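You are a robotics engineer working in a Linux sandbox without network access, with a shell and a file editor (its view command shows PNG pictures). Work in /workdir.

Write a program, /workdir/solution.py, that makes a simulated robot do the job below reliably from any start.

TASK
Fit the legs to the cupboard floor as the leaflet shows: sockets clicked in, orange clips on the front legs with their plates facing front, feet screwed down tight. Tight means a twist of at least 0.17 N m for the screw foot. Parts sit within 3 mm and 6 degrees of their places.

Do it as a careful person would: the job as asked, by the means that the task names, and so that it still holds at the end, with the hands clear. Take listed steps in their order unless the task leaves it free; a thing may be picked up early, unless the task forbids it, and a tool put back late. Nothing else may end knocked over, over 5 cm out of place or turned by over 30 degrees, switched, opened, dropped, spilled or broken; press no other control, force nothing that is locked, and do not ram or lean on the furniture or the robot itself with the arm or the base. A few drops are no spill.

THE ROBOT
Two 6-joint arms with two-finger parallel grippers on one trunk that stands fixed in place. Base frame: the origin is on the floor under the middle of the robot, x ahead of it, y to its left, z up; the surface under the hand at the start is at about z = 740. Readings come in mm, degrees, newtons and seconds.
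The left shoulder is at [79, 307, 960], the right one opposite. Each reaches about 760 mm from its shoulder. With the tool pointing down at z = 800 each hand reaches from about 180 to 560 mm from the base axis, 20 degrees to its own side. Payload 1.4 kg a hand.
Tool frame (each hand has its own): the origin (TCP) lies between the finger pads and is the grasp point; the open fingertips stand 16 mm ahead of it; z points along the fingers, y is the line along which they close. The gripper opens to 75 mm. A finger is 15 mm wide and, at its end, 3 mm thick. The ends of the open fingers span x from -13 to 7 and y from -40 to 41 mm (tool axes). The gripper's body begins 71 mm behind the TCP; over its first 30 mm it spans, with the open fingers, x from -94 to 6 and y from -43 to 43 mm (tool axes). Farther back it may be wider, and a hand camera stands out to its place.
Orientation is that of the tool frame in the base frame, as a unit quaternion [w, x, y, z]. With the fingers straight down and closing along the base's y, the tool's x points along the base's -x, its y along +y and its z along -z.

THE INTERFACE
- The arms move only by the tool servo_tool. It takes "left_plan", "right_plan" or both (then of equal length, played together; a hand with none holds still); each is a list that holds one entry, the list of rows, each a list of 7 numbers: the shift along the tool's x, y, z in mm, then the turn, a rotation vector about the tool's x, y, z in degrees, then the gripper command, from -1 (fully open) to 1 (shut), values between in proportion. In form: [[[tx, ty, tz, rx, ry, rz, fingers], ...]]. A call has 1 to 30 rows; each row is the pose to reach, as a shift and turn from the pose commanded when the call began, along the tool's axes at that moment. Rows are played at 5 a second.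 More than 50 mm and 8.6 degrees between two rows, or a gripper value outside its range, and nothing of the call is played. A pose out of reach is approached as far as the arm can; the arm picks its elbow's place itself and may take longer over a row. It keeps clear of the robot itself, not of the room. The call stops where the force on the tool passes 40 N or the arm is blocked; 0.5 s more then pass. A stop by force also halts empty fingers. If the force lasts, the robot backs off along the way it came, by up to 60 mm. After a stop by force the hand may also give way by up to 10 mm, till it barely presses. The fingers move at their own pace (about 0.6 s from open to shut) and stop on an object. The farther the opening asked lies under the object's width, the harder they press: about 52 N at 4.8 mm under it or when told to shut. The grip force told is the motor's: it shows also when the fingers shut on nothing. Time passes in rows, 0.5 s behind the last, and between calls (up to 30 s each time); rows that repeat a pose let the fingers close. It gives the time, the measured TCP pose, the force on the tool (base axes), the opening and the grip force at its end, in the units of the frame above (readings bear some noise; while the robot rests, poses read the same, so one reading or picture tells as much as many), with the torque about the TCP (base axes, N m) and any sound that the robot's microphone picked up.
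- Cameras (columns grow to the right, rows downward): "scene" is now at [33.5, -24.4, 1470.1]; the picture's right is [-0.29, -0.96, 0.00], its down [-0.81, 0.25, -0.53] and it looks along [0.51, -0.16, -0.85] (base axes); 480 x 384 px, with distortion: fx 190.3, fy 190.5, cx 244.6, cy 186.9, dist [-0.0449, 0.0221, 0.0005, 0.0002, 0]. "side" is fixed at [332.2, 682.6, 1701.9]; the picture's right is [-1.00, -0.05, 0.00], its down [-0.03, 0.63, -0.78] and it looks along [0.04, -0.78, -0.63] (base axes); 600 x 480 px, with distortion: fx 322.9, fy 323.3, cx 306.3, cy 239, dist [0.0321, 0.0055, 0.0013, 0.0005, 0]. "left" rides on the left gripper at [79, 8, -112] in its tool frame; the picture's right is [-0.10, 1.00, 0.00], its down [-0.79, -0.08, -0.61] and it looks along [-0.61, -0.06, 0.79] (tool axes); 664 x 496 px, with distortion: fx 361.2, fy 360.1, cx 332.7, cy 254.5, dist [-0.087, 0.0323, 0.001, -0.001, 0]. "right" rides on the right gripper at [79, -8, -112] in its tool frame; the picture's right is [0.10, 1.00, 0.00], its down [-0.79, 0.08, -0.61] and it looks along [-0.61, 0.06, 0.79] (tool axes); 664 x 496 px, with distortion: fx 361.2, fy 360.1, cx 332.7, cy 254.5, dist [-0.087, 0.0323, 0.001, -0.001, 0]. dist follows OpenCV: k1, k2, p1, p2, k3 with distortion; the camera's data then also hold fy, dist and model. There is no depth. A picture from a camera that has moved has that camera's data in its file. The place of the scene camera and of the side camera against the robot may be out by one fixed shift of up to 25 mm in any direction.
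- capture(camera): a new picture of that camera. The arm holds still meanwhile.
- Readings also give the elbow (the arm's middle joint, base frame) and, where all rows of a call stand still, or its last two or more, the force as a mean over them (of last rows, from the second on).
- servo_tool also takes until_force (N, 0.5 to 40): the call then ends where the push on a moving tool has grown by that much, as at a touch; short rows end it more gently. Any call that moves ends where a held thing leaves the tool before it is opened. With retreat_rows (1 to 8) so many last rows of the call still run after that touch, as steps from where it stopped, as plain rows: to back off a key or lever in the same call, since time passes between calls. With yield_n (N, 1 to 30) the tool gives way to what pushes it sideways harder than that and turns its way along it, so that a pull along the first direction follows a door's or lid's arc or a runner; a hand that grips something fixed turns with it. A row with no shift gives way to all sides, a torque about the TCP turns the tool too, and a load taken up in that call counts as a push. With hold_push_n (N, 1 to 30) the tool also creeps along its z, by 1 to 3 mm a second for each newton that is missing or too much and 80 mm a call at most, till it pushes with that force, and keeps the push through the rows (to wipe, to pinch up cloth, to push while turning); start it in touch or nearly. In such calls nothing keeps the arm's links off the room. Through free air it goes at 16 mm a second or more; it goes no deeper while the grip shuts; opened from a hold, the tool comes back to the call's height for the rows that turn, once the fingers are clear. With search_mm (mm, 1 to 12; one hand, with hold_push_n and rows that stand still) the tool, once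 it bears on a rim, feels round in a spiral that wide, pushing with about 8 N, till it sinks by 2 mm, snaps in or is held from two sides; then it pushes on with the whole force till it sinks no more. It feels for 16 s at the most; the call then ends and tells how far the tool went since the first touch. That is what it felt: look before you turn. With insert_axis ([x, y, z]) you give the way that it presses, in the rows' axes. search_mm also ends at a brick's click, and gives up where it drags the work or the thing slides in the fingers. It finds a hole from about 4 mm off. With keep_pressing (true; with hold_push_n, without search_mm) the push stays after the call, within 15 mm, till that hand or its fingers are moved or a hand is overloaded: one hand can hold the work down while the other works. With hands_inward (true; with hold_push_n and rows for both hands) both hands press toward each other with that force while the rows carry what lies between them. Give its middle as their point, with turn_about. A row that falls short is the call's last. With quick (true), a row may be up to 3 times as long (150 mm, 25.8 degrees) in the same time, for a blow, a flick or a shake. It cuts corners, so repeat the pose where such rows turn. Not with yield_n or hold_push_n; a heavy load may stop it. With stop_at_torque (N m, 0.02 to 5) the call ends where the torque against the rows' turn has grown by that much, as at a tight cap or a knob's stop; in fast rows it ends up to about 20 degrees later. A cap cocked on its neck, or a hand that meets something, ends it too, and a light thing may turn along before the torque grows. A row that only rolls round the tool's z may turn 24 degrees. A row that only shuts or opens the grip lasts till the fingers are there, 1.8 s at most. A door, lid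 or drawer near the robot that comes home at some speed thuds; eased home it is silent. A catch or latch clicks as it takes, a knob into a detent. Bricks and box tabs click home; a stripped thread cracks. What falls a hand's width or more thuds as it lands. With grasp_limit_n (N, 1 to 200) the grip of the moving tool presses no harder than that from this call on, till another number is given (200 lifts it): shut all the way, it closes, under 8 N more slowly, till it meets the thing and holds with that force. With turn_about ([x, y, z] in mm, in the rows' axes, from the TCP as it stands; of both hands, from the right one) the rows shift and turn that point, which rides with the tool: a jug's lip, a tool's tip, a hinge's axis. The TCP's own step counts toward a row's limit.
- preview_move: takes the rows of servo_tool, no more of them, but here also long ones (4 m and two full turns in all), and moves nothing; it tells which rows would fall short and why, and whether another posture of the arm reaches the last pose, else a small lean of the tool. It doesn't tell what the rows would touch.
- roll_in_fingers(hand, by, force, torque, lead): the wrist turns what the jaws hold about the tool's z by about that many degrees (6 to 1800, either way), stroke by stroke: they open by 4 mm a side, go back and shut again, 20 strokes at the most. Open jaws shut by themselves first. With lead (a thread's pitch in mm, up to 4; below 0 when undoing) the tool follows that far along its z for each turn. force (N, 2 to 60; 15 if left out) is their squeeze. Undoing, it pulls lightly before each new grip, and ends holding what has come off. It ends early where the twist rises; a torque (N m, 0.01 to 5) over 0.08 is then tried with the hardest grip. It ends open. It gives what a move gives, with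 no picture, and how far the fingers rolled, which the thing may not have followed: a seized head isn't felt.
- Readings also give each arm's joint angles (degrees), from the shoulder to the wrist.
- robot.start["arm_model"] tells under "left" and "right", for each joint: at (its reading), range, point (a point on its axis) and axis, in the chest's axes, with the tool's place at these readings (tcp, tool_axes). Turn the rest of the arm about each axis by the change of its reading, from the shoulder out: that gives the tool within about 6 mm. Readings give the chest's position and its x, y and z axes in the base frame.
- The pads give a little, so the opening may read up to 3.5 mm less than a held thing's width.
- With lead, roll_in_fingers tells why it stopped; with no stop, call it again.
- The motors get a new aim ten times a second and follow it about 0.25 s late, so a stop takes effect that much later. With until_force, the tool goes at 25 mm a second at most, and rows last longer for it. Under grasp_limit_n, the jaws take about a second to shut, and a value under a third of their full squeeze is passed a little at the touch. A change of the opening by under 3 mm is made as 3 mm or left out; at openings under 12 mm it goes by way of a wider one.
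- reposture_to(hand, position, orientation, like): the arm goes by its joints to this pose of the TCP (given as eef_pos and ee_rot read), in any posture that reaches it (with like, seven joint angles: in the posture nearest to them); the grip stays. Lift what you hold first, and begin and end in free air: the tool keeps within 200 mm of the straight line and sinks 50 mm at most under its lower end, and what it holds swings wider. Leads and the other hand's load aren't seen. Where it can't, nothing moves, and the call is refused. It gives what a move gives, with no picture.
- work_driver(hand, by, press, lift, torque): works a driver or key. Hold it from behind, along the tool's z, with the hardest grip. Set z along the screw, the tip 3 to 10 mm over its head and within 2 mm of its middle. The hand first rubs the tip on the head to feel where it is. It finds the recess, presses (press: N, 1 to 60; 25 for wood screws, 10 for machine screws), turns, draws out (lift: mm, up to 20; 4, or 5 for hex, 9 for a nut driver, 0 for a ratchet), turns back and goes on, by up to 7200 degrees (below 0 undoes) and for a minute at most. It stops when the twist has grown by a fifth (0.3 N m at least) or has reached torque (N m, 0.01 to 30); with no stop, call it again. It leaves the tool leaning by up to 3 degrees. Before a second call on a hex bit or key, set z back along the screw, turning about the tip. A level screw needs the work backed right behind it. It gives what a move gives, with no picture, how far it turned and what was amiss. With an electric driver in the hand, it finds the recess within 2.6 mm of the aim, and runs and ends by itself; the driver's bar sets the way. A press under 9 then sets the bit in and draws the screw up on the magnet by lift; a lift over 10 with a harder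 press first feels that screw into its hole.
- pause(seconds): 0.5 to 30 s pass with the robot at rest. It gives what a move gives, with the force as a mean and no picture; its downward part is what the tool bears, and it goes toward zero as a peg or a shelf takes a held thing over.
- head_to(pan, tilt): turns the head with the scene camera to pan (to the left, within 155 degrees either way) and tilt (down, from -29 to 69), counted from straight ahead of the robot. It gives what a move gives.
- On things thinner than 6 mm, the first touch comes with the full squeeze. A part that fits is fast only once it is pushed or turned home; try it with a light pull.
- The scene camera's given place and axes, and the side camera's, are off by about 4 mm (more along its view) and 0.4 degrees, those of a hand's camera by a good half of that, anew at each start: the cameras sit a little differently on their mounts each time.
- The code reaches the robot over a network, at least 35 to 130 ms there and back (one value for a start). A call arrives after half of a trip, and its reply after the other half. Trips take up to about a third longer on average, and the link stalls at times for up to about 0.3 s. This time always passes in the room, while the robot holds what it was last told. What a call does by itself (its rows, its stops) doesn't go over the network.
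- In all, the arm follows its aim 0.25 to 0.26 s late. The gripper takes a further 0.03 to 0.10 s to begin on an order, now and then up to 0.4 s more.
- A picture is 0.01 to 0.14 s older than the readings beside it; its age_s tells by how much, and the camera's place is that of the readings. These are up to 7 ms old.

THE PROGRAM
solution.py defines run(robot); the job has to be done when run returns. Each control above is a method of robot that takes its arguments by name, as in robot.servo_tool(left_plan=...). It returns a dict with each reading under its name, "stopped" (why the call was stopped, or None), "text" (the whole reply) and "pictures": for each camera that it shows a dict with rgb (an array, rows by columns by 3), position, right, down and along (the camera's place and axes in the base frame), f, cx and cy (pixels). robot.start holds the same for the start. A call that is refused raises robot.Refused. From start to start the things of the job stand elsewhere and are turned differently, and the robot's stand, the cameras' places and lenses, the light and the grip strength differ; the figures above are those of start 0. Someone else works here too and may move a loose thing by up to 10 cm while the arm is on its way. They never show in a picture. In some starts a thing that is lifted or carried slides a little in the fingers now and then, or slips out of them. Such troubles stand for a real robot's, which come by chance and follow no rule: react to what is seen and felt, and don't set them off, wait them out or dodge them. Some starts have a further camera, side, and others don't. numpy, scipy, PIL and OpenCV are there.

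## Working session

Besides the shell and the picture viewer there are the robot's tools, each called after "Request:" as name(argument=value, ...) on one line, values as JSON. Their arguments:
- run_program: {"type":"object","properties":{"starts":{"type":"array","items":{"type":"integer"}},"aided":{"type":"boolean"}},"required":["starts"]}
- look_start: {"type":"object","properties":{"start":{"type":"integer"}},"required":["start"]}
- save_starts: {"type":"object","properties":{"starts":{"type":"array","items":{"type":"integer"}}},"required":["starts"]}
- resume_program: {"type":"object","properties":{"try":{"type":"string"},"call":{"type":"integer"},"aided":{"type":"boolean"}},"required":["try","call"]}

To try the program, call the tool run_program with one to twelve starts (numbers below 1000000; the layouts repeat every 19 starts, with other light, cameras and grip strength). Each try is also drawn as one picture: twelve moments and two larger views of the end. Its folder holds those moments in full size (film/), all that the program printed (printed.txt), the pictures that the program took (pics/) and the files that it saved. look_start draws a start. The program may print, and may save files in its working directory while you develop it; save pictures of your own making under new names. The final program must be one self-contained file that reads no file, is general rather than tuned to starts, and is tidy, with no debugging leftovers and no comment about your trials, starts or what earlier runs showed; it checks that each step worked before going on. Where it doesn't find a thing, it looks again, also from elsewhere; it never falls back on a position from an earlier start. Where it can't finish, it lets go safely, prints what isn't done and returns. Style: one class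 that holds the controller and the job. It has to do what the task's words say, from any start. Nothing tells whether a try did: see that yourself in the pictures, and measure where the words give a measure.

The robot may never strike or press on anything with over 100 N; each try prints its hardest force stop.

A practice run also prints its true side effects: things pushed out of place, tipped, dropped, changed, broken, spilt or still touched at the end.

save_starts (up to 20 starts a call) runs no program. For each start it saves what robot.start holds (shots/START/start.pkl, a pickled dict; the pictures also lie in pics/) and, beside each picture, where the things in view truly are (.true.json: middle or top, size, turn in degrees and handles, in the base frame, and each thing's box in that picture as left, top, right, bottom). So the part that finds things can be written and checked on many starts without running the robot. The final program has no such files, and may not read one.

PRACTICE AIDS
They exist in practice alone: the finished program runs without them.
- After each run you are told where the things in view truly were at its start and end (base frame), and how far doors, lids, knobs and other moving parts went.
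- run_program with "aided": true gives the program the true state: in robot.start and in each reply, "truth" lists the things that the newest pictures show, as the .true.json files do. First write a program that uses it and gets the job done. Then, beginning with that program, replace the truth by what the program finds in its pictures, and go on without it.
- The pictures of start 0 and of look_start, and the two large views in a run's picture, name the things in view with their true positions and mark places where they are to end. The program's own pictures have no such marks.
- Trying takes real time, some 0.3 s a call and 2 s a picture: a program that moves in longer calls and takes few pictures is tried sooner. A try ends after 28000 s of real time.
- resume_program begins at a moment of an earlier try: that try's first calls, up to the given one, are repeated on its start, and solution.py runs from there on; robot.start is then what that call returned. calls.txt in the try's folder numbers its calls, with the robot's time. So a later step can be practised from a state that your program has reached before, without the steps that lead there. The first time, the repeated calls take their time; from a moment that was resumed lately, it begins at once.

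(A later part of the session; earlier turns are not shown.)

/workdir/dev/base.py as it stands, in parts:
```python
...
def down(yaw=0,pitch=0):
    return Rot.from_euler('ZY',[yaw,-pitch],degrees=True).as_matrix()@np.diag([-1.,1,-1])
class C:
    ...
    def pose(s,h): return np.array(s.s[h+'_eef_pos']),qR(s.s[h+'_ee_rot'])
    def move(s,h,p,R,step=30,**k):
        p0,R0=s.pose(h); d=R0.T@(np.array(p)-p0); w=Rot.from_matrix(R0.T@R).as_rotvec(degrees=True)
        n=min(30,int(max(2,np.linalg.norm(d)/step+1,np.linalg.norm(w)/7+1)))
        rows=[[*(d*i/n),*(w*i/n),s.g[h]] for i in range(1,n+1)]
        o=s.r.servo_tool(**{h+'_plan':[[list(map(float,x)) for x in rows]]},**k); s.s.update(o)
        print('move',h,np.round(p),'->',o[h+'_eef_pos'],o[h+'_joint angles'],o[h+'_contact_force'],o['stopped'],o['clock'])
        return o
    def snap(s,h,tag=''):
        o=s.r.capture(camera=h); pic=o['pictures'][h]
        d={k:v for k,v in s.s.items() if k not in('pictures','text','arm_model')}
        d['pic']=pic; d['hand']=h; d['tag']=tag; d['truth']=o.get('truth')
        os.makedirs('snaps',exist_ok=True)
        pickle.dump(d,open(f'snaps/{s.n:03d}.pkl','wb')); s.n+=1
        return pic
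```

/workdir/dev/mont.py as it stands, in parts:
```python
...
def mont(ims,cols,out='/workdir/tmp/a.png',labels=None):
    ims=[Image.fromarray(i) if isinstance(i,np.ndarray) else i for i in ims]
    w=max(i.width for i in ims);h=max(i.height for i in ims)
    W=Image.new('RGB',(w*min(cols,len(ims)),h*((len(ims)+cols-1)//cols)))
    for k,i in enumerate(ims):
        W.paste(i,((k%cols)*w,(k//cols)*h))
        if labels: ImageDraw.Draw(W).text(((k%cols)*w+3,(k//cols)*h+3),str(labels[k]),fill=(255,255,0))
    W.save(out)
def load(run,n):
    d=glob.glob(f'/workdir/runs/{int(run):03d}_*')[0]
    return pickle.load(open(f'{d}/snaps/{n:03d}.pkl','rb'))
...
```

View /workdir/tmp/a.png

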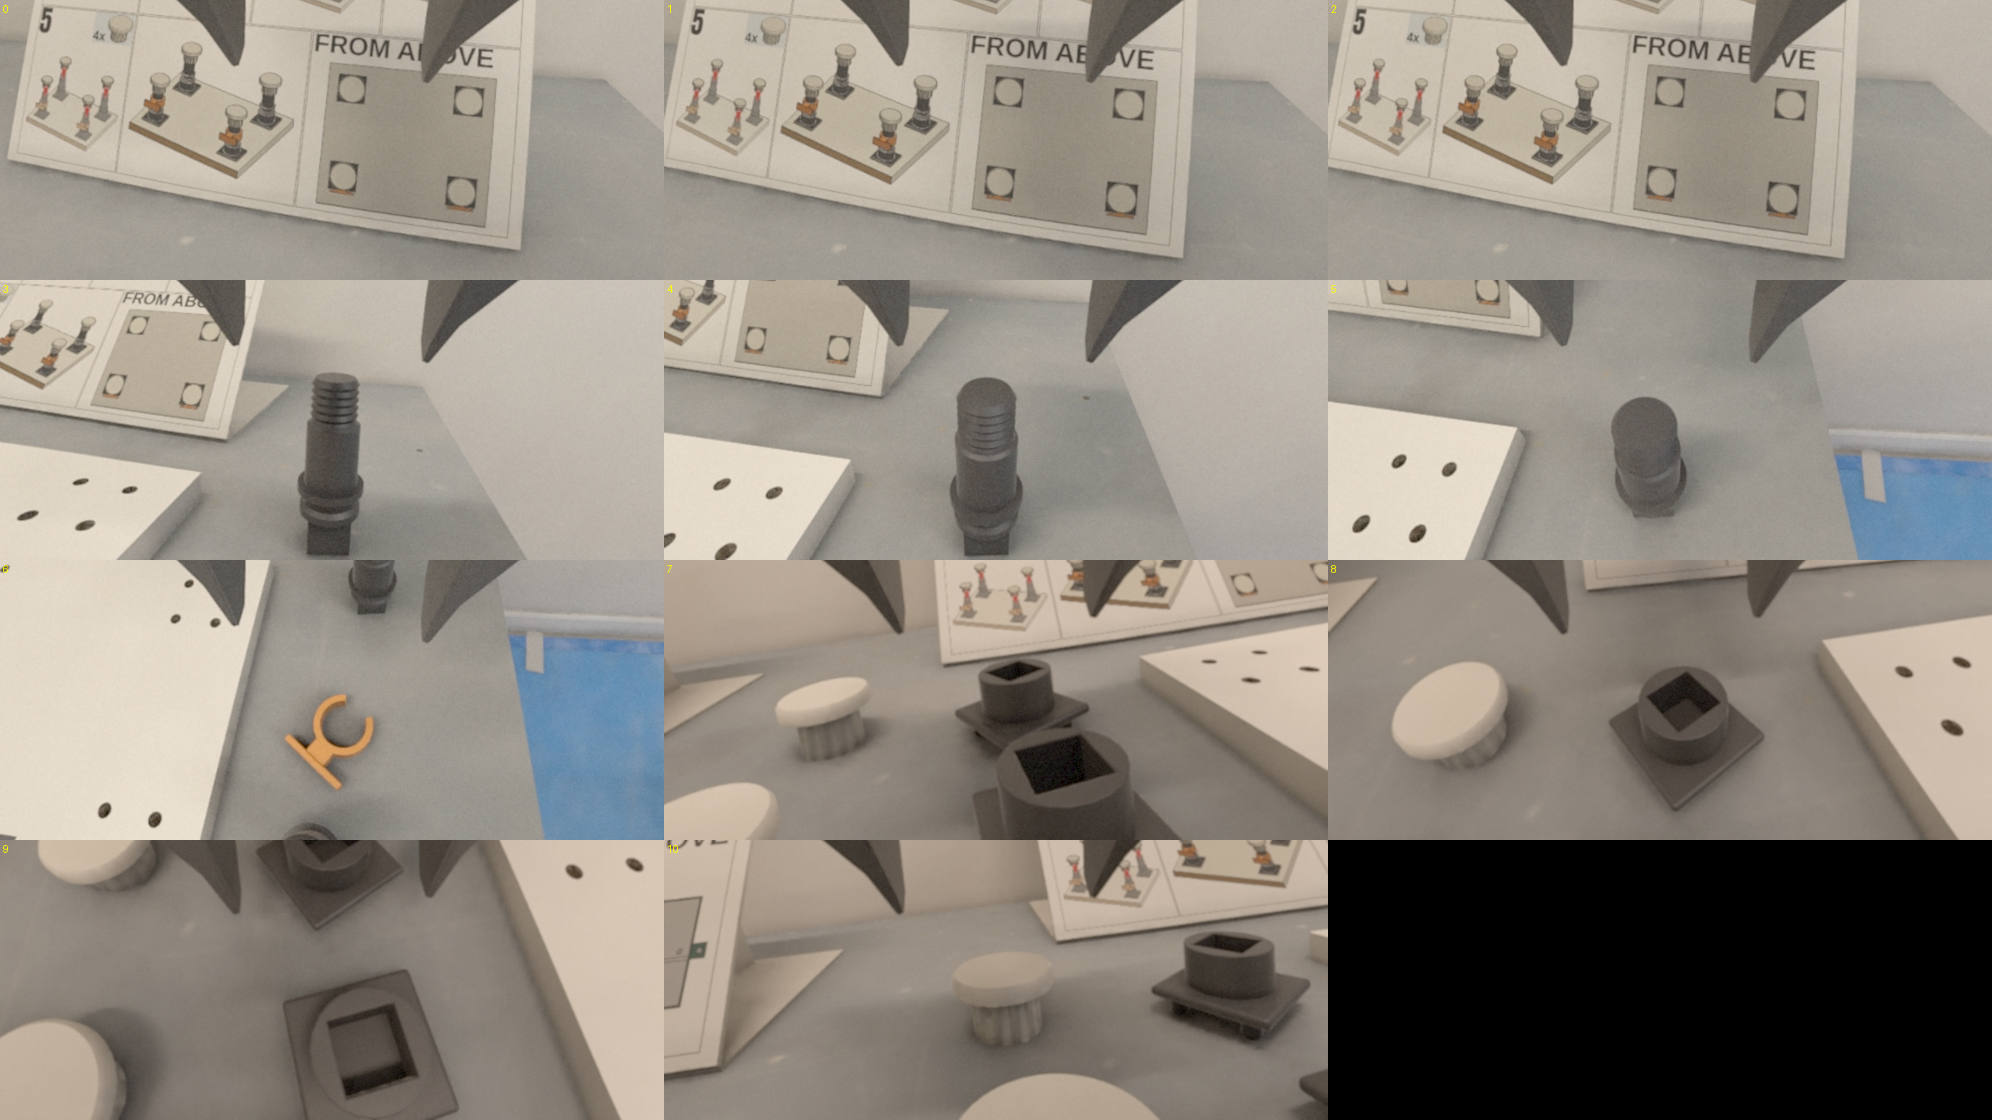

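```bash
cd /workdir; cat > dev/kin.py <<'E'
import numpy as np, pickle
from scipy.spatial.transform import Rotation as Rot
def qR(q): return Rot.from_quat([q[1],q[2],q[3],q[0]]).as_matrix()
IDX=[0,1,3,4,5,6]
def rv(a,deg): return Rot.from_rotvec(np.array(a)/np.linalg.norm(a)*np.radians(deg)).as_matrix()
def fk(m,q):
    R=np.eye(3);t=np.zeros(3)
    for i in IDX:
        Ri=rv(m['axis'][i],q[i]-m['at'][i]);p=np.array(m['point'][i])
        t=t+R@(p-Ri@p);R=R@Ri
    return R@m['tcp']+t+[0,0,960],R@np.array(m['tool_axes']).T
def at(m,q):
    R=np.eye(3);t=np.zeros(3);out=[]
    for i in IDX:
        p=np.array(m['point'][i]);out.append((R@p+t,R@m['axis'][i]))
        Ri=rv(m['axis'][i],q[i]-m['at'][i])
        t=t+R@(p-Ri@p);R=R@Ri
    return out,R@m['tcp']+t,R@np.array(m['tool_axes']).T
E
python3 - <<'E'
import sys; sys.path.insert(0,'/workdir/dev')
from kin import *; from mont import *
np.set_printoptions(precision=2,suppress=True,linewidth=150)
for s in [0,13,5]:
  am=pickle.load(open(f'shots/{s}/start.pkl','rb'))['arm_model']
  for h in am:
    o,t,R=at(am[h],[0,0,0,90,90,90,0])
    print(h,*[f'{p} {a}' for p,a in o],t,R.ravel(),sep='\n  ') if s==0 else print(h,t,R.ravel())
am=pickle.load(open('shots/13/start.pkl','rb'))['arm_model']
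for n in range(16):
    d=load(4,n);h=d['hand'];p,R=fk(am[h],d[h+'_joint angles'])
    R2=qR(d[h+'_ee_rot']);pic=d['pic'];Rc=np.array([pic['right'],pic['down'],pic['along']]).T
    print(n,p-d[h+'_eef_pos'],Rot.from_matrix(R.T@R2).as_rotvec(degrees=True),R2.T@(pic['position']-d[h+'_eef_pos']),Rot.from_matrix(R2.T@Rc).as_rotvec(degrees=True),d['chest position'])
mont([load(4,n)['pic']['rgb'][::-1,::-1] for n in range(11,16)],3)
E
```

```text
left
  [ 60.  300.  -40.9] [ 0.  0. -1.]
  [ 79.99 300.     0.  ] [-0.  1.  0.]
  [ 80.02 299.92 264.05] [-0.  1. -0.]
  [324.99 300.03 324.01] [-0.  1. -0.]
  [364.49 300.04 250.02] [1. 0. 0.]
  [325.03 299.99 214.71] [ 0. -0.  1.]
  [280.98 299.96  83.69]
  [-1. -0. -0. -0.  1.  0. -0.  0. -1.]
right
  [  60.  -300.   -40.9] [0. 0. 1.]
  [  80.   -300.01   -0.  ] [-0.  1.  0.]
  [  80.01 -300.01  263.99] [-0.  1.  0.]
  [ 325.   -299.92  323.95] [-0.  1.  0.]
  [ 364.53 -299.93  249.97] [-1. -0.  0.]
  [ 325.04 -300.02  214.65] [-0. -0. -1.]
  [ 280.99 -300.02   83.64]
  [-1. -0. -0. -0.  1. -0.  0. -0. -1.]
left [280.97 299.97  83.66] [-1. -0.  0. -0.  1. -0. -0. -0. -1.]
right [ 280.97 -299.98   83.71] [-1. -0.  0. -0.  1.  0. -0.  0. -1.]
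left [280.94 300.06  83.71] [-1.  0.  0.  0.  1.  0. -0.  0. -1.]
right [ 281.01 -300.03   83.72] [-1. -0. -0. -0.  1.  0. -0.  0. -1.]
0 [0.16 0.07 0.52] [ 0.06  0.08 -0.01] [  79.3    -7.83 -111.89] [-30.62 -27.65  81.21] [0.0, -0.0, 959.9]
1 [ 0.3  -0.42  0.1 ] [-0.1   0.03  0.02] [  79.29   -7.67 -111.7 ] [-30.6  -27.72  81.15] [0.0, -0.0, 959.9]
2 [ 0.11 -0.06 -0.25] [ 0.04 -0.    0.03] [  79.35   -7.86 -111.38] [-30.63 -27.62  81.13] [0.0, -0.0, 959.9]
3 [ 0.53 -0.16  0.  ] [-0.    0.06 -0.03] [  79.23   -8.18 -111.5 ] [-30.55 -27.65  81.25] [0.0, -0.0, 959.9]
4 [-0.36 -0.33 -0.31] [ 0.01 -0.03 -0.02] [  79.28   -7.98 -111.97] [-30.64 -27.67  81.14] [0.0, -0.0, 959.9]
5 [ 0.4  -0.53  0.31] [ 0.02  0.14 -0.07] [  79.3    -8.17 -111.82] [-30.64 -27.69  81.15] [0.0, -0.0, 959.9]
6 [0.17 0.07 0.13] [ 0.05  0.1  -0.  ] [  79.36   -7.81 -111.81] [-30.62 -27.58  81.16] [0.0, -0.0, 959.9]
7 [ 0.12  0.13 -0.22] [-0.07  0.   -0.07] [  79.59    7.31 -112.73] [-28.47 -31.44  91.84] [0.0, -0.0, 959.9]
8 [ 0.13 -0.49  0.49] [-0.1   0.1   0.05] [  80.22    7.2  -112.93] [-28.39 -31.3   91.74] [0.0, -0.0, 959.9]
9 [-0.26 -0.22 -0.21] [ 0.06 -0.03 -0.1 ] [  79.7     6.97 -111.82] [-28.67 -31.51  91.79] [0.0, -0.0, 959.9]
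10 [ 0.06 -0.1  -0.23] [-0.01 -0.01 -0.05] [  80.24    7.34 -112.67] [-28.38 -31.28  91.91] [0.0, -0.0, 959.9]
11 [-0.09  0.29  0.02] [0.02 0.07 0.  ] [  79.33   -7.93 -111.83] [-30.71 -27.67  81.12] [0.0, -0.0, 959.9]
12 [ 0.24 -0.52 -0.35] [-0.08 -0.04 -0.13] [  78.89   -7.79 -111.65] [-30.63 -27.7   81.17] [0.0, -0.0, 959.9]
13 [0.13 0.37 0.34] [ 0.08 -0.04 -0.05] [  79.36   -7.68 -111.93] [-30.54 -27.58  81.13] [0.0, -0.0, 959.9]
14 [-0.3   0.06  0.27] [ 0.06 -0.01 -0.07] [  79.13   -7.89 -111.74] [-30.57 -27.63  81.23] [0.0, -0.0, 959.9]
15 [-0.07  0.19 -0.16] [-0.01 -0.02  0.06] [  79.4    -7.6  -111.55] [-30.52 -27.65  81.05] [0.0, -0.0, 959.9]
```

```bash
cd /workdir; cat > dev/v0.py <<'E'
import numpy as np, cv2
def Kd(pic): return np.array([[pic['f'],0,pic['cx']],[0,pic['fy'],pic['cy']],[0,0,1.]]),np.array(pic['dist'],float)
def camR(pic):
    U,_,V=np.linalg.svd(np.array([pic['right'],pic['down'],pic['along']]).T); return U@V
def rays(pic,uv):
    K,D=Kd(pic); n=cv2.undistortPointsIter(np.array(uv,float).reshape(-1,1,2),K,D,None,None,(3,30,1e-9)).reshape(-1,2)
    return np.c_[n,np.ones(len(n))]
def proj(pic,Pc):
    K,D=Kd(pic); return cv2.projectPoints(np.array(Pc,float).reshape(-1,3),np.zeros(3),np.zeros(3),K,D)[0].reshape(-1,2)
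def onplane(pic,uv,z):
    r=rays(pic,uv)@camR(pic).T; p=np.array(pic['position']); return p+r*((z-p[2])/r[:,2])[:,None]
def holes(pic):
    g=cv2.cvtColor(pic['rgb'],cv2.COLOR_RGB2GRAY).astype(np.float32)
    gs=cv2.GaussianBlur(g,(0,0),0.8)
    bg=cv2.morphologyEx(gs,cv2.MORPH_CLOSE,cv2.getStructuringElement(cv2.MORPH_ELLIPSE,(31,31)))
    m=((gs<0.55*bg)&(bg>100)).astype(np.uint8)
    n,lab,st,ce=cv2.connectedComponentsWithStats(m)
    out=[]
    for i in range(1,n):
        x,y,w,h,a=st[i]
        if a<8 or a>600 or a<0.55*w*h or x<3 or y<3 or x+w>661 or y+h>493: continue
        sl=np.s_[y-3:y+h+3,x-3:x+w+3]
        ring=np.r_[gs[sl][0],gs[sl][-1],gs[sl][:,0],gs[sl][:,-1]]
        b=np.median(ring)
        if ring.min()<0.8*b: continue
        wgt=np.clip((0.85*b-g[sl])/(0.45*b),0,1)
        yy,xx=np.mgrid[sl]
        out.append([(wgt*xx).sum()/wgt.sum(),(wgt*yy).sum()/wgt.sum(),wgt.sum()])
    return np.array(out).reshape(-1,3)
E
python3 - <<'E'
import sys; sys.path.insert(0,'/workdir/dev')
from kin import *; from mont import *; from v0 import *
np.set_printoptions(precision=1,suppress=True,linewidth=150)
ims=[]
for n in range(11,16):
    d=load(4,n);pic=d['pic'];h=holes(pic);P=onplane(pic,h[:,:2],758)
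    c,s=np.cos(np.radians(-92)),np.sin(np.radians(-92))
    L=(P[:,:2]-[429,-76])@np.array([[c,-s],[s,c]])
    print(n,L.tolist() and L[np.abs(L).max(1)<170].T)
    im=pic['rgb'].copy()
    for u,v,_ in h: cv2.circle(im,(int(u),int(v)),9,(255,0,0),1)
    ims.append(im[::-1,::-1])
mont(ims,3)
E
```

```text
11 [[ -77.1  129.  -107.9   97.   -77.4 -108.1  128.2   96.2  -78.6 -109.4  127.9   95.9  -78.8 -109.8]
 [ -91.8  -58.   -92.1  -58.4  -60.4  -60.7   70.1   69.5   65.3   64.5  102.1  101.4   96.9   96.1]]
12 [[ 127.6   95.6  -78.3 -109.1  -78.8 -109.5  126.2   94.2  125.9   93.8  -80.6 -111.4 -111.9]
 [ -57.9  -58.4  -92.4  -92.8  -61.1  -61.5   70.4   69.5  102.5  101.5   64.8   63.9   95.3]]
13 [[   3.5 -117.1  -85.5   93.   125.5   93.   125.6 -118.4  -86.6 -118.6   92.9   92.8]
 [-106.4  -58.3  -58.   -88.   -87.6  -55.9  -55.5   69.1   69.8  101.3   73.5  106. ]]
14 [[ 126.4   93.8  -84.2 -115.7  126.3   93.6  -85.4 -117.1  126.3  -85.8]
 [ -55.7  -56.   -57.8  -58.2   74.1   73.5   69.8   69.2  106.8  102. ]]
15 [[-117.2  -86.  -117.6   91.8  -86.3  124.2   91.7  124.1   91.4  123.9   91.2  123.9]
 [  66.6   67.3   98.2  -89.1   99.   -88.8  -57.2  -56.9   71.1   71.8  103.3  104.2]]
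```

View /workdir/tmp/a.png

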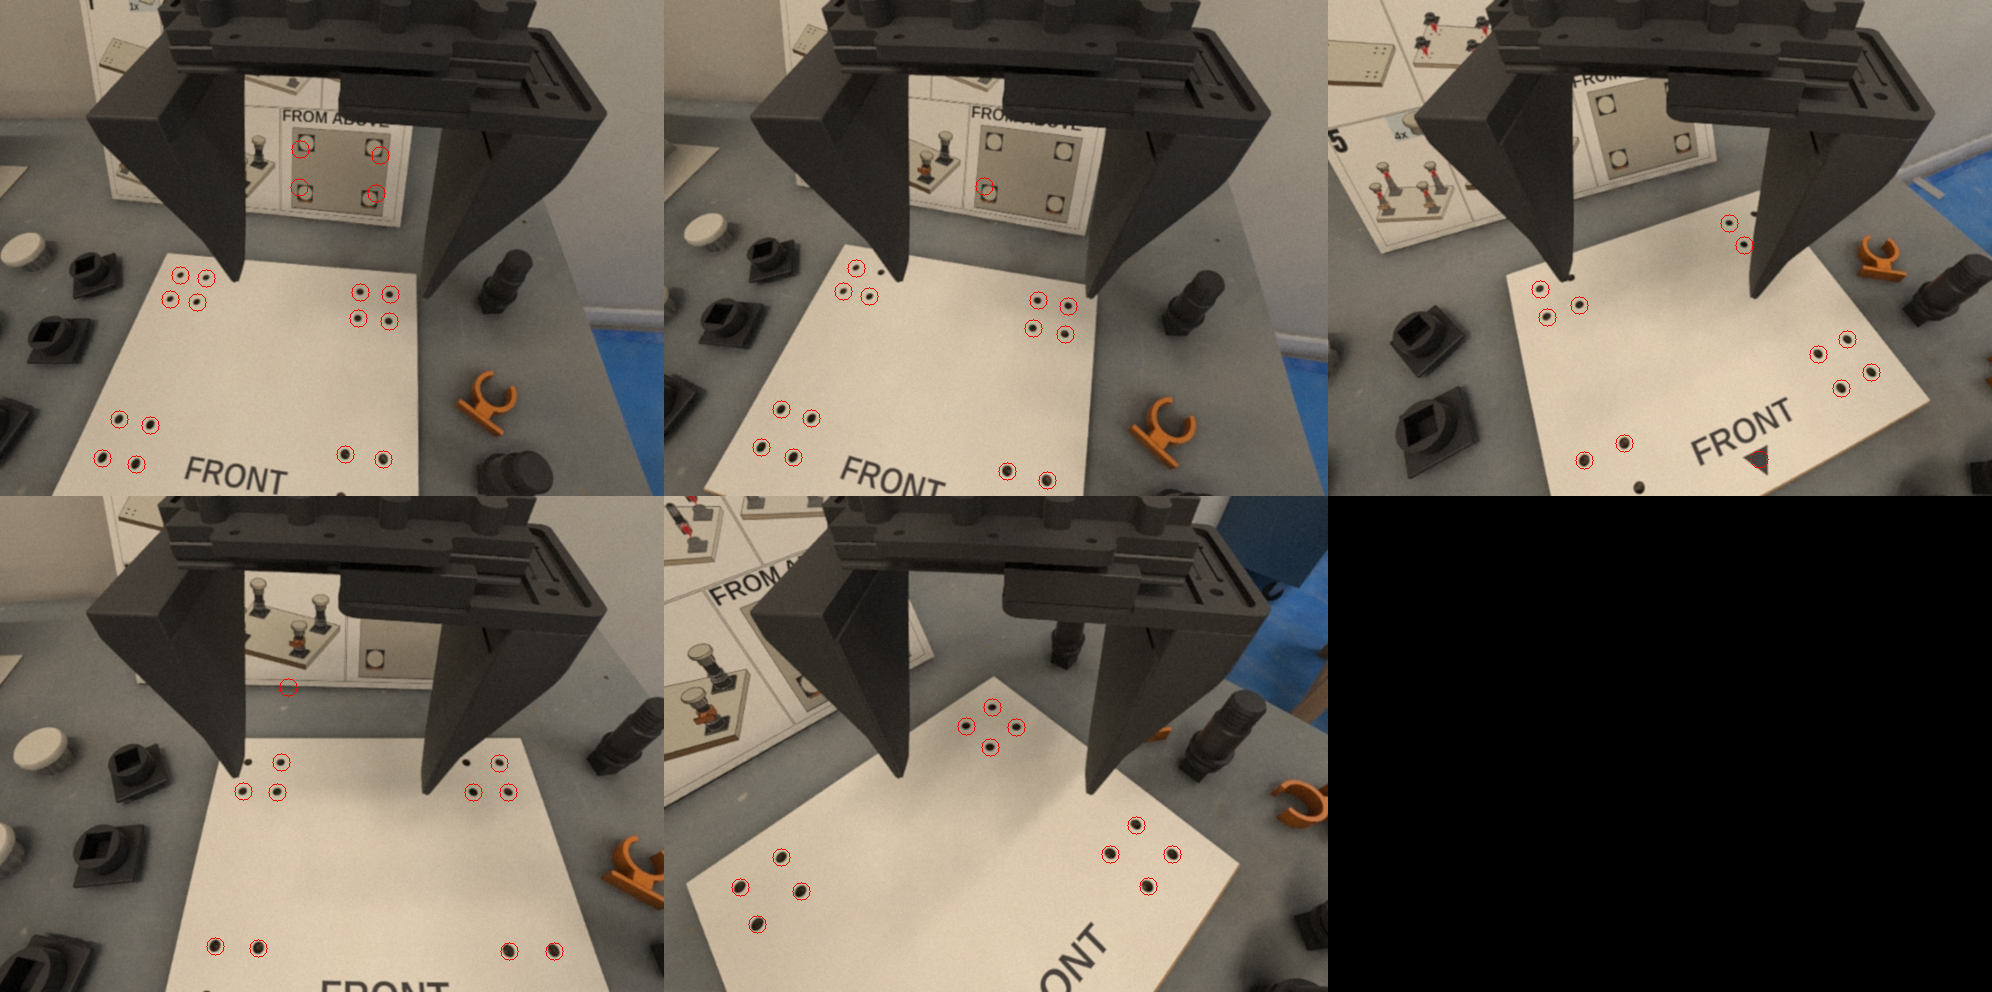

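```bash
cd /workdir; cat >> dev/kin.py <<'E'
SG={'right':1,'left':-1}
def Rx(a): c,s=np.cos(a),np.sin(a); return np.array([[1,0,0],[0,c,-s],[0,s,c]])
def Ry(a): c,s=np.cos(a),np.sin(a); return np.array([[c,0,s],[0,1,0],[-s,0,c]])
def Rz(a): c,s=np.cos(a),np.sin(a); return np.array([[c,-s,0],[s,c,0],[0,0,1]])
D0=np.diag([-1.,1,-1])
LO=np.array([-148,-88,2,-88,2,-118.]);HI=np.array([173,118,175,88,178,118.])
def FK(h,q,full=False):
    s=SG[h];a=np.radians(np.array(q)-[0,0,90,90,90,0])
    p1=np.array([60,-300*s,960.]);R1=Rz(s*a[0])
    p2=p1+R1@[20,0,0];R2=R1@Ry(a[1])
    p3=p2+R2@[0,0,264];R3=R2@Ry(a[2])
    p4=p3+R3@[245,0,60];R4=R3@Ry(a[3])
    p5=p4+R4@[0,0,-74];R5=R4@Rx(-s*a[4])
    R6=R5@Rz(-s*a[5]);p=p5+R6@[-44,0,-166.3]
    if full: return [p1,p2,p3,p4,p5,p5,p],[np.array([0,0,s]),R1[:,1],R1[:,1],R1[:,1],-s*R4[:,0],-s*R5[:,2]],[R1,R2,R3,R4,R5,R6]
    return p,R6@D0
def IK(h,p,R):
    s=SG[h];R6=R@D0;w=p-R6@[-44,0,-166.3]-[60,-300*s,960]
    a1=np.arctan2(w[1],w[0]);M=Rz(-a1)@R6
    z=M[:,2];a5=-np.arcsin(z[1]);t=np.arctan2(z[0],z[2])
    N=Rx(-a5)@Ry(-t)@M;a6=np.arctan2(N[1,0],N[0,0])
    x=np.hypot(w[0],w[1])-20+74*np.sin(t);y=w[2]+74*np.cos(t)
    L=np.hypot(245,60);c=(x*x+y*y-264**2-L*L)/(2*264*L)
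    if abs(c)>1: return None
    b=np.arccos(c);a2=np.arctan2(x,y)-np.arctan2(L*np.sin(b),264+L*c)
    a3=b-np.arctan2(245,60)
    return np.degrees([s*a1,a2,a3,t-a2-a3,-s*a5,-s*a6])+[0,0,90,90,90,0]
def ok(q,m=2): return q is not None and np.all(q>LO+m) and np.all(q<HI-m) and q[2]>20
def q6(d,h): return np.array(d[h+'_joint angles'])[IDX]
E
cat > solution.py <<'E'
import sys; sys.path.insert(0,'/workdir/dev')
from base import *
from kin import *
def run(robot):
    c=C(robot)
    b=[t for t in robot.start['truth'] if t['name']=='cupboard floor'][0]
    rng=np.random.default_rng(1)
    B=np.array(b['centre'])
    c.move('right',[280,-400,980],down(-20,0)); c.move('left',[280,400,980],down(20,0))
    for h in ['left','right']:
        k=0
        while k<26:
            R=down(rng.uniform(-80,80),rng.uniform(-10,35))
            ang=np.radians(rng.uniform(17,27));ray=np.array([-np.sin(ang),0,np.cos(ang)])
            p=B+[*rng.uniform(-40,40,2),9]-R@(np.array([79,0,-112])+ray*rng.uniform(240,380))
            if p[2]<860 or (p+R@[79,0,-112])[2]<900 or p[0]<250 or not ok(IK(h,p,R),5): continue
            p0,R0=c.pose(h);w=Rot.from_matrix(R0.T@R).as_rotvec()
            if not all(ok(IK(h,p0+(p-p0)*t,R0@Rot.from_rotvec(w*t).as_matrix())) for t in np.linspace(.1,1,10)): continue
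            c.move(h,p,R); c.s['want']=(p,R); c.snap(h); k+=1
        p0,R0=c.pose(h); s=SG[h]
        o=robot.reposture_to(hand=h,position=[280,-400*s,980],orientation=[0,0,1,0]); c.s.update(o); print(o['text'])
E
python3 - <<'E'
import sys; sys.path.insert(0,'/workdir/dev')
from kin import *; from mont import *
np.set_printoptions(precision=2,suppress=True,linewidth=150)
for n in [0,7,8,13,15]:
    d=load(4,n);h=d['hand'];p,R=FK(h,q6(d,h));R2=qR(d[h+'_ee_rot'])
    print(p-d[h+'_eef_pos'],Rot.from_matrix(R.T@R2).as_rotvec(degrees=True),IK(h,p,R)-q6(d,h))
E
```

```text
[ 0.15 -0.01  0.5 ] [ 0.05  0.07 -0.01] [-0. -0.  0. -0.  0. -0.]
[ 0.09  0.18 -0.24] [-0.07 -0.01 -0.08] [ 0.  0.  0. -0.  0.  0.]
[ 0.16 -0.44  0.5 ] [-0.1   0.1   0.04] [0. 0. 0. 0. 0. 0.]
[0.17 0.27 0.29] [ 0.07 -0.04 -0.05] [ 0. -0.  0. -0.  0.  0.]
[-0.05  0.07 -0.19] [-0.02 -0.02  0.05] [-0.  0. -0.  0.  0.  0.]
```

Request:
run_program(starts=[5,7,14], aided=true)

```text
start 5: the program ran to its end; ended at 134 s after 108 calls; force stops 0; side effects: none; picture: runs/005_start5/film.png
truly, at the start (base frame, mm): cupboard floor middle [345.0, -15.0, 749.0], turned -90.0 degrees; cabinet leg middle [202.0, -270.0, 786.0], turned -68.0 degrees; cabinet leg middle [269.0, -206.0, 786.0], turned -83.0 degrees; cabinet leg middle [396.0, -211.0, 786.0], turned -80.0 degrees; cabinet leg middle [497.0, -207.0, 786.0], turned -45.0 degrees; plinth clip middle [299.0, -294.0, 748.0], turned -80.0 degrees; plinth clip middle [489.0, -302.0, 748.0], turned -122.0 degrees; leg socket middle [221.0, 217.0, 757.0], turned -166.0 degrees; screw foot middle [201.0, 301.0, 756.0], turned 140.0 degrees; leg socket middle [311.0, 233.0, 757.0], turned -92.0 degrees; screw foot middle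 [458.0, 382.0, 756.0], turned -25.0 degrees; leg socket middle [387.0, 214.0, 757.0], turned -110.0 degrees; screw foot middle [360.0, 317.0, 756.0], turned 136.0 degrees; leg socket middle [473.0, 245.0, 757.0], turned -79.0 degrees; screw foot middle [621.0, 296.0, 756.0], turned -51.0 degrees; cupboard legs leaflet middle [639.0, -70.0, 873.0], turned -89.0 degrees
truly, at the end (base frame, mm): cupboard floor middle [345.0, -15.0, 749.0], turned -90.0 degrees; cabinet leg middle [202.0, -270.0, 786.0], turned -68.0 degrees; cabinet leg middle [269.0, -206.0, 786.0], turned -83.0 degrees; cabinet leg middle [396.0, -211.0, 786.0], turned -80.0 degrees; cabinet leg middle [497.0, -207.0, 786.0], turned -45.0 degrees; plinth clip middle [299.0, -294.0, 748.0], turned -80.0 degrees; plinth clip middle [489.0, -302.0, 748.0], turned -122.0 degrees; leg socket middle [221.0, 217.0, 757.0], turned -166.0 degrees; screw foot middle [201.0, 301.0, 756.0], turned 140.0 degrees; leg socket middle [311.0, 233.0, 757.0], turned -92.0 degrees; screw foot middle [458.0, 382.0, 756.0], turned -25.0 degrees; leg socket middle [387.0, 214.0, 757.0], turned -110.0 degrees; screw foot middle [360.0, 317.0, 756.0], turned 136.0 degrees; leg socket middle [473.0, 245.0, 757.0], turned -79.0 degrees; screw foot middle [621.0, 296.0, 756.0], turned -51.0 degrees; star knob middle [286.0, 490.0, 832.0], turned -90.0 degrees
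67.3, 77.2, 114.4, 104.0] [-2.0, -4.2, -0.9] None 101.5
move right [335.  10. 871.] -> [335.4, 9.7, 868.6] [47.4, 34.8, 0.0, 83.2, 63.9, 102.2, 99.9] [3.6, 5.3, -0.8] None 103.0
move right [311.  38. 947.] -> [312.2, 36.7, 947.3] [51.1, 34.1, 0.0, 66.4, 82.1, 99.3, 105.5] [-3.1, -3.7, -1.9] None 104.3
move right [330.  -8. 879.] -> [329.2, -5.7, 877.0] [46.1, 30.9, 0.0, 87.5, 62.7, 101.3, 94.9] [3.0, 3.4, 0.9] None 105.7
move right [315. -18. 895.] -> [315.7, -20.1, 896.4] [49.0, 20.8, 0.0, 98.2, 49.5, 104.9, 51.4] [3.8, 4.4, -0.5] None 107.9
move right [269. -50. 985.] -> [268.6, -50.9, 984.3] [50.1, 10.9, 0.0, 90.7, 67.2, 90.2, -0.1] [2.4, 3.1, 1.3] None 110.3
move right [269. -52. 932.] -> [268.6, -51.3, 931.7] [47.4, 18.9, 0.0, 93.1, 65.8, 91.0, 23.6] [2.5, 2.4, 0.8] None 112.0
move right [278.   6. 861.] -> [277.2, 4.4, 862.0] [50.6, 28.0, 0.0, 96.0, 53.6, 95.1, 66.4] [-2.9, -4.8, -0.9] None 114.0
move right [350.  43. 866.] -> [351.5, 43.8, 866.6] [44.3, 39.1, 0.0, 78.0, 62.4, 89.6, 109.6] [1.5, 1.4, 0.7] None 116.4
move right [306. -61. 929.] -> [306.4, -59.9, 929.3] [43.7, 17.1, 0.0, 95.5, 58.1, 92.9, 15.0] [1.6, 0.7, -0.5] None 120.0
move right [274.   2. 916.] -> [273.2, 0.9, 917.3] [51.2, 22.3, 0.0, 91.1, 66.6, 97.4, 89.1] [-1.2, -2.0, -2.6] None 122.7
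move right [267.  21. 866.] -> [264.8, 21.0, 865.8] [62.0, 21.9, 0.0, 104.6, 42.2, 113.5, 64.2] [1.7, 4.7, -0.4] None 124.7
move right [340.   9. 890.] -> [343.2, 10.3, 890.2] [45.0, 33.8, 0.0, 80.1, 68.2, 97.6, 108.0] [1.8, 2.0, -0.2] None 127.3
move right [333. -18. 889.] -> [331.9, -18.2, 888.1] [46.1, 24.9, 0.0, 94.5, 46.4, 93.2, 12.0] [0.7, 0.5, -1.8] None 130.8
move right [ 252. -139.  869.] -> [252.6, -140.6, 867.6] [34.3, -15.7, 0.0, 146.8, 21.1, 75.8, -24.5] [1.2, 1.6, -1.3] None 132.6
clock: 134.2
left_eef_pos: [280.4, 400.6, 979.7]
left_ee_rot: [-0.001, 0.0, 1.0, 0.003]
left_contact_force: [0.2, -0.1, -0.6]
left_ft_torque: [0.01, 0.0, 0.06]
left_gripper_width: 75.0
left_grasp_force: 0.1
left_joint angles: [-20.6, 2.2, 0.0, 102.4, 75.3, 90.3, -20.7]
left_elbow: [88.1, 311.1, 1224.0]
right_eef_pos: [279.9, -399.5, 979.9]
right_ee_rot: [0.002, -0.002, 1.0, 0.001]
right_contact_force: [-1.6, 0.8, -1.4]
right_ft_torque: [-0.02, -0.06, -0.03]
right_gripper_width: 75.0
right_grasp_force: 0.1
right_joint angles: [-20.8, 2.0, 0.0, 102.6, 75.3, 89.8, -21.0]
right_elbow: [87.0, -310.1, 1224.1]
chest position: [0.1, 0.1, 960.1]
chest axes: [[1.0, -0.0001, 0.0], [0.0001, 1.0, 0.0], [0.0, 0.0, 1.0]]

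start 7: the program ran to its end; ended at 133 s after 108 calls; force stops 0; side effects: none; picture: runs/005_start7/film.png
truly, at the start (base frame, mm): cupboard floor middle [327.0, 40.0, 749.0], turned -87.0 degrees; cabinet leg middle [217.0, -215.0, 786.0], turned -82.0 degrees; cabinet leg middle [318.0, -158.0, 786.0], turned -110.0 degrees; cabinet leg middle [380.0, -154.0, 786.0], turned -69.0 degrees; cabinet leg middle [460.0, -200.0, 786.0], turned -58.0 degrees; plinth clip middle [302.0, -254.0, 748.0], turned -90.0 degrees; plinth clip middle [373.0, -258.0, 748.0], turned -109.0 degrees; leg socket middle [203.0, 259.0, 757.0], turned -117.0 degrees; screw foot middle [463.0, 431.0, 756.0], turned 132.0 degrees; leg socket middle [305.0, 254.0, 757.0], turned -76.0 degrees; screw foot middle [249.0, 349.0, 756.0], turned -175.0 degrees; leg socket middle [392.0, 279.0, 757.0], turned -95.0 degrees; screw foot middle [366.0, 379.0, 756.0], turned -53.0 degrees; leg socket middle [470.0, 264.0, 757.0], turned -108.0 degrees; screw foot middle [630.0, 310.0, 756.0], turned -39.0 degrees; star knob middle [286.0, 540.0, 832.0], turned -90.0 degrees
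truly, at the end (base frame, mm): cupboard floor middle [327.0, 40.0, 749.0], turned -87.0 degrees; cabinet leg middle [217.0, -215.0, 786.0], turned -82.0 degrees; cabinet leg middle [318.0, -158.0, 786.0], turned -110.0 degrees; cabinet leg middle [380.0, -154.0, 786.0], turned -69.0 degrees; cabinet leg middle [460.0, -200.0, 786.0], turned -58.0 degrees; plinth clip middle [302.0, -254.0, 748.0], turned -90.0 degrees; plinth clip middle [373.0, -258.0, 748.0], turned -109.0 degrees; leg socket middle [203.0, 259.0, 757.0], turned -117.0 degrees; screw foot middle [463.0, 431.0, 756.0], turned 132.0 degrees; leg socket middle [305.0, 254.0, 757.0], turned -76.0 degrees; screw foot middle [249.0, 349.0, 756.0], turned -175.0 degrees; leg socket middle [392.0, 279.0, 757.0], turned -95.0 degrees; screw foot middle [366.0, 379.0, 756.0], turned -53.0 degrees; leg socket middle [470.0, 264.0, 757.0], turned -108.0 degrees; screw foot middle [630.0, 310.0, 756.0], turned -39.0 degrees; star knob middle [286.0, 540.0, 832.0], turned -90.0 degrees
984.9] [57.4, 18.6, 0.0, 80.8, 69.7, 91.7, 6.8] [0.7, 0.6, -0.9] None 96.8
move right [251.   3. 932.] -> [250.0, 5.5, 933.8] [55.2, 25.8, 0.0, 82.9, 68.8, 91.5, 31.6] [0.0, 2.1, 1.1] None 98.4
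move right [260.  61. 861.] -> [258.9, 59.6, 861.6] [57.2, 35.8, 0.0, 83.9, 59.0, 95.1, 73.0] [-3.2, -5.9, 0.0] None 100.3
move right [288.  -6. 929.] -> [288.7, -7.6, 928.1] [51.2, 23.0, 0.0, 87.7, 60.2, 93.9, 22.0] [-2.0, -3.9, -1.6] None 102.3
move right [256.  57. 916.] -> [255.8, 56.1, 915.9] [58.3, 30.3, 0.0, 79.6, 70.7, 97.8, 96.2] [3.0, 3.3, 1.1] None 104.9
move right [315.  37. 889.] -> [313.6, 39.6, 887.9] [53.3, 31.9, 0.0, 83.9, 50.3, 94.8, 18.5] [3.4, 4.1, -0.5] None 107.7
move right [256. -40. 966.] -> [259.6, -39.9, 964.9] [52.9, 13.2, 0.0, 92.3, 65.3, 88.2, -9.7] [3.7, 4.6, 1.6] None 109.4
move right [252.  78. 929.] -> [251.0, 78.2, 930.0] [59.3, 36.0, 0.0, 67.8, 75.5, 95.0, 80.0] [-2.8, -4.8, -2.1] None 112.5
move right [262. -82. 946.] -> [260.8, -83.5, 945.7] [45.7, -5.5, 0.0, 117.9, 45.5, 83.7, -14.9] [2.0, 1.0, 1.4] None 115.7
move right [281.  72. 876.] -> [279.5, 72.4, 876.8] [61.6, 35.4, 0.0, 80.6, 58.2, 109.7, 74.2] [-2.5, -6.0, -0.8] None 118.6
move right [294. -71. 887.] -> [293.7, -70.4, 884.9] [40.7, 0.7, 0.0, 128.4, 23.4, 76.1, -25.4] [1.3, 1.6, 0.4] None 121.7
move right [291.   9. 988.] -> [292.4, 10.4, 989.7] [43.8, 23.0, 0.0, 76.1, 80.0, 83.3, 95.6] [2.0, 1.9, 1.5] None 125.9
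move right [318.  39. 896.] -> [315.7, 37.6, 898.1] [47.4, 47.4, 0.0, 57.4, 78.5, 86.8, 44.8] [1.6, 0.7, 0.4] None 128.1
move right [256.  -0. 898.] -> [255.4, 0.7, 897.0] [56.6, 19.9, 0.0, 99.2, 49.9, 94.3, 20.1] [1.9, 3.3, 0.7] None 129.9
move right [280. -82. 910.] -> [281.6, -83.6, 910.6] [41.8, -7.1, 0.0, 129.9, 27.1, 81.6, -14.3] [2.5, 3.6, 0.5] None 131.5
clock: 133.0
left_eef_pos: [280.9, 399.9, 979.6]
left_ee_rot: [0.001, 0.0, 1.0, 0.001]
left_contact_force: [-0.7, -0.9, 0.5]
left_ft_torque: [0.01, 0.01, 0.01]
left_gripper_width: 74.9
left_grasp_force: 0.1
left_joint angles: [-20.6, 2.3, 0.0, 102.4, 75.3, 90.1, -20.6]
left_elbow: [89.2, 310.9, 1223.8]
right_eef_pos: [280.3, -399.8, 979.7]
right_ee_rot: [0.001, 0.0, 1.0, 0.003]
right_contact_force: [-3.3, 0.1, -1.2]
right_ft_torque: [-0.02, -0.03, 0.01]
right_gripper_width: 74.9
right_grasp_force: 0.0
right_joint angles: [-20.8, 2.2, 0.0, 102.4, 75.4, 89.7, -20.8]
right_elbow: [87.9, -310.9, 1224.1]
chest position: [0.0, 0.0, 960.0]
chest axes: [[1.0, -0.0001, 0.0], [0.0001, 1.0, 0.0], [0.0, 0.0, 1.0]]

start 14: the program ran to its end; ended at 133 s after 108 calls; force stops 0; side effects: none; picture: runs/005_start14/film.png
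truly, at the start (base frame, mm): cupboard floor middle [367.0, -9.0, 749.0], turned -84.0 degrees; cabinet leg middle [181.0, -178.0, 786.0], turned -83.0 degrees; cabinet leg middle [241.0, -216.0, 786.0], turned -69.0 degrees; cabinet leg middle [315.0, -214.0, 786.0], turned -75.0 degrees; cabinet leg middle [482.0, -262.0, 786.0], turned -92.0 degrees; plinth clip middle [223.0, -317.0, 748.0], turned -73.0 degrees; plinth clip middle [406.0, -241.0, 748.0], turned -148.0 degrees; leg socket middle [215.0, 198.0, 757.0], turned -96.0 degrees; screw foot middle [209.0, 304.0, 756.0], turned -163.0 degrees; leg socket middle [296.0, 211.0, 757.0], turned -98.0 degrees; screw foot middle [295.0, 302.0, 756.0], turned -78.0 degrees; leg socket middle [389.0, 242.0, 757.0], turned -94.0 degrees; screw foot middle [394.0, 318.0, 756.0], turned 96.0 degrees; leg socket middle [491.0, 207.0, 757.0], turned -74.0 degrees; screw foot middle [609.0, 253.0, 756.0], turned 85.0 degrees; star knob middle [286.0, 490.0, 832.0], turned -90.0 degrees
truly, at the end (base frame, mm): cupboard floor middle [367.0, -9.0, 749.0], turned -84.0 degrees; cabinet leg middle [181.0, -178.0, 786.0], turned -83.0 degrees; cabinet leg middle [241.0, -216.0, 786.0], turned -69.0 degrees; cabinet leg middle [315.0, -214.0, 786.0], turned -75.0 degrees; cabinet leg middle [482.0, -262.0, 786.0], turned -92.0 degrees; plinth clip middle [223.0, -317.0, 748.0], turned -73.0 degrees; plinth clip middle [406.0, -241.0, 748.0], turned -148.0 degrees; leg socket middle [215.0, 198.0, 757.0], turned -96.0 degrees; screw foot middle [209.0, 304.0, 756.0], turned -163.0 degrees; leg socket middle [296.0, 211.0, 757.0], turned -98.0 degrees; screw foot middle [295.0, 302.0, 756.0], turned -78.0 degrees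; leg socket middle [389.0, 242.0, 757.0], turned -94.0 degrees; screw foot middle [394.0, 318.0, 756.0], turned 96.0 degrees; leg socket middle [491.0, 207.0, 757.0], turned -74.0 degrees; screw foot middle [609.0, 253.0, 756.0], turned 85.0 degrees; star knob middle [286.0, 490.0, 832.0], turned -90.0 degrees
[3.5, 4.2, 2.1] None 96.2
move right [352.  -2. 879.] -> [351.9, -1.6, 880.0] [44.4, 34.6, 0.0, 80.9, 64.8, 101.8, 92.7] [-5.4, -4.4, -0.5] None 99.3
move right [337. -12. 895.] -> [336.7, -11.3, 893.9] [47.4, 25.1, 0.0, 92.6, 50.3, 104.4, 50.0] [3.1, 4.7, 0.9] None 101.5
move right [291. -44. 985.] -> [291.1, -45.7, 984.3] [47.8, 15.2, 0.0, 85.5, 68.4, 89.4, -2.4] [-0.1, 0.0, -1.9] None 103.8
move right [291. -46. 932.] -> [291.3, -46.0, 933.8] [45.4, 23.0, 0.0, 86.9, 67.7, 90.9, 21.6] [0.7, 0.2, 1.4] None 105.5
move right [300.  12. 861.] -> [300.3, 11.4, 861.2] [48.8, 32.4, 0.0, 89.4, 55.8, 95.3, 64.7] [-3.5, -4.3, 0.4] None 107.5
move right [372.  49. 866.] -> [372.3, 48.8, 866.5] [42.9, 43.7, 0.0, 70.2, 65.6, 89.7, 108.1] [-0.5, 0.4, 0.2] None 109.8
move right [328. -55. 929.] -> [328.9, -54.6, 927.6] [41.7, 22.0, 0.0, 89.2, 59.9, 92.0, 13.0] [2.5, 2.2, 0.4] None 113.3
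move right [296.   8. 916.] -> [295.1, 8.9, 917.6] [49.5, 26.3, 0.0, 85.3, 67.8, 97.6, 87.4] [1.8, 1.3, 0.5] None 116.1
move right [289.  27. 866.] -> [288.4, 25.9, 865.3] [59.3, 25.1, 0.0, 100.2, 42.6, 113.1, 61.3] [1.4, 3.9, -0.3] None 118.0
move right [362.  15. 890.] -> [362.2, 15.0, 891.2] [43.6, 37.9, 0.0, 73.3, 70.8, 97.6, 106.7] [-5.6, -4.0, -1.3] None 120.5
move right [355. -12. 889.] -> [355.5, -12.3, 887.6] [44.3, 29.2, 0.0, 88.2, 48.0, 92.8, 10.0] [-2.4, -1.5, 0.2] None 124.0
move right [ 274. -133.  869.] -> [275.2, -133.3, 867.1] [32.8, -9.6, 0.0, 142.3, 20.1, 75.4, -26.1] [3.4, 2.5, 0.1] None 125.7
move right [296. -89. 966.] -> [294.9, -89.3, 966.5] [42.8, 10.2, 0.0, 95.5, 65.3, 86.5, -20.0] [-3.4, -2.8, -1.5] None 127.2
move right [360.  65. 869.] -> [362.0, 64.4, 869.8] [50.6, 50.7, 0.0, 55.7, 75.7, 105.3, 97.8] [-2.0, -3.3, -0.8] None 131.2
clock: 132.9
left_eef_pos: [280.5, 400.3, 980.3]
left_ee_rot: [0.003, 0.0, 1.0, 0.002]
left_contact_force: [0.3, 0.1, -0.7]
left_ft_torque: [0.03, 0.02, 0.02]
left_gripper_width: 75.1
left_grasp_force: 0.0
left_joint angles: [-20.7, 2.0, 0.0, 102.5, 75.2, 90.2, -20.7]
left_elbow: [87.0, 310.1, 1224.1]
right_eef_pos: [280.3, -400.0, 980.0]
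right_ee_rot: [-0.002, 0.0, 1.0, -0.002]
right_contact_force: [0.5, -0.4, 0.1]
right_ft_torque: [0.01, -0.05, -0.06]
right_gripper_width: 75.1
right_grasp_force: 0.1
right_joint angles: [-20.6, 2.4, 0.0, 102.2, 75.6, 90.3, -20.6]
right_elbow: [88.8, -310.9, 1224.0]
chest position: [0.1, -0.1, 960.2]
chest axes: [[1.0, -0.0002, 0.0], [0.0002, 1.0, 0.0], [0.0, 0.0, 1.0]]
head pan, tilt: [2.2, 64.3]
```

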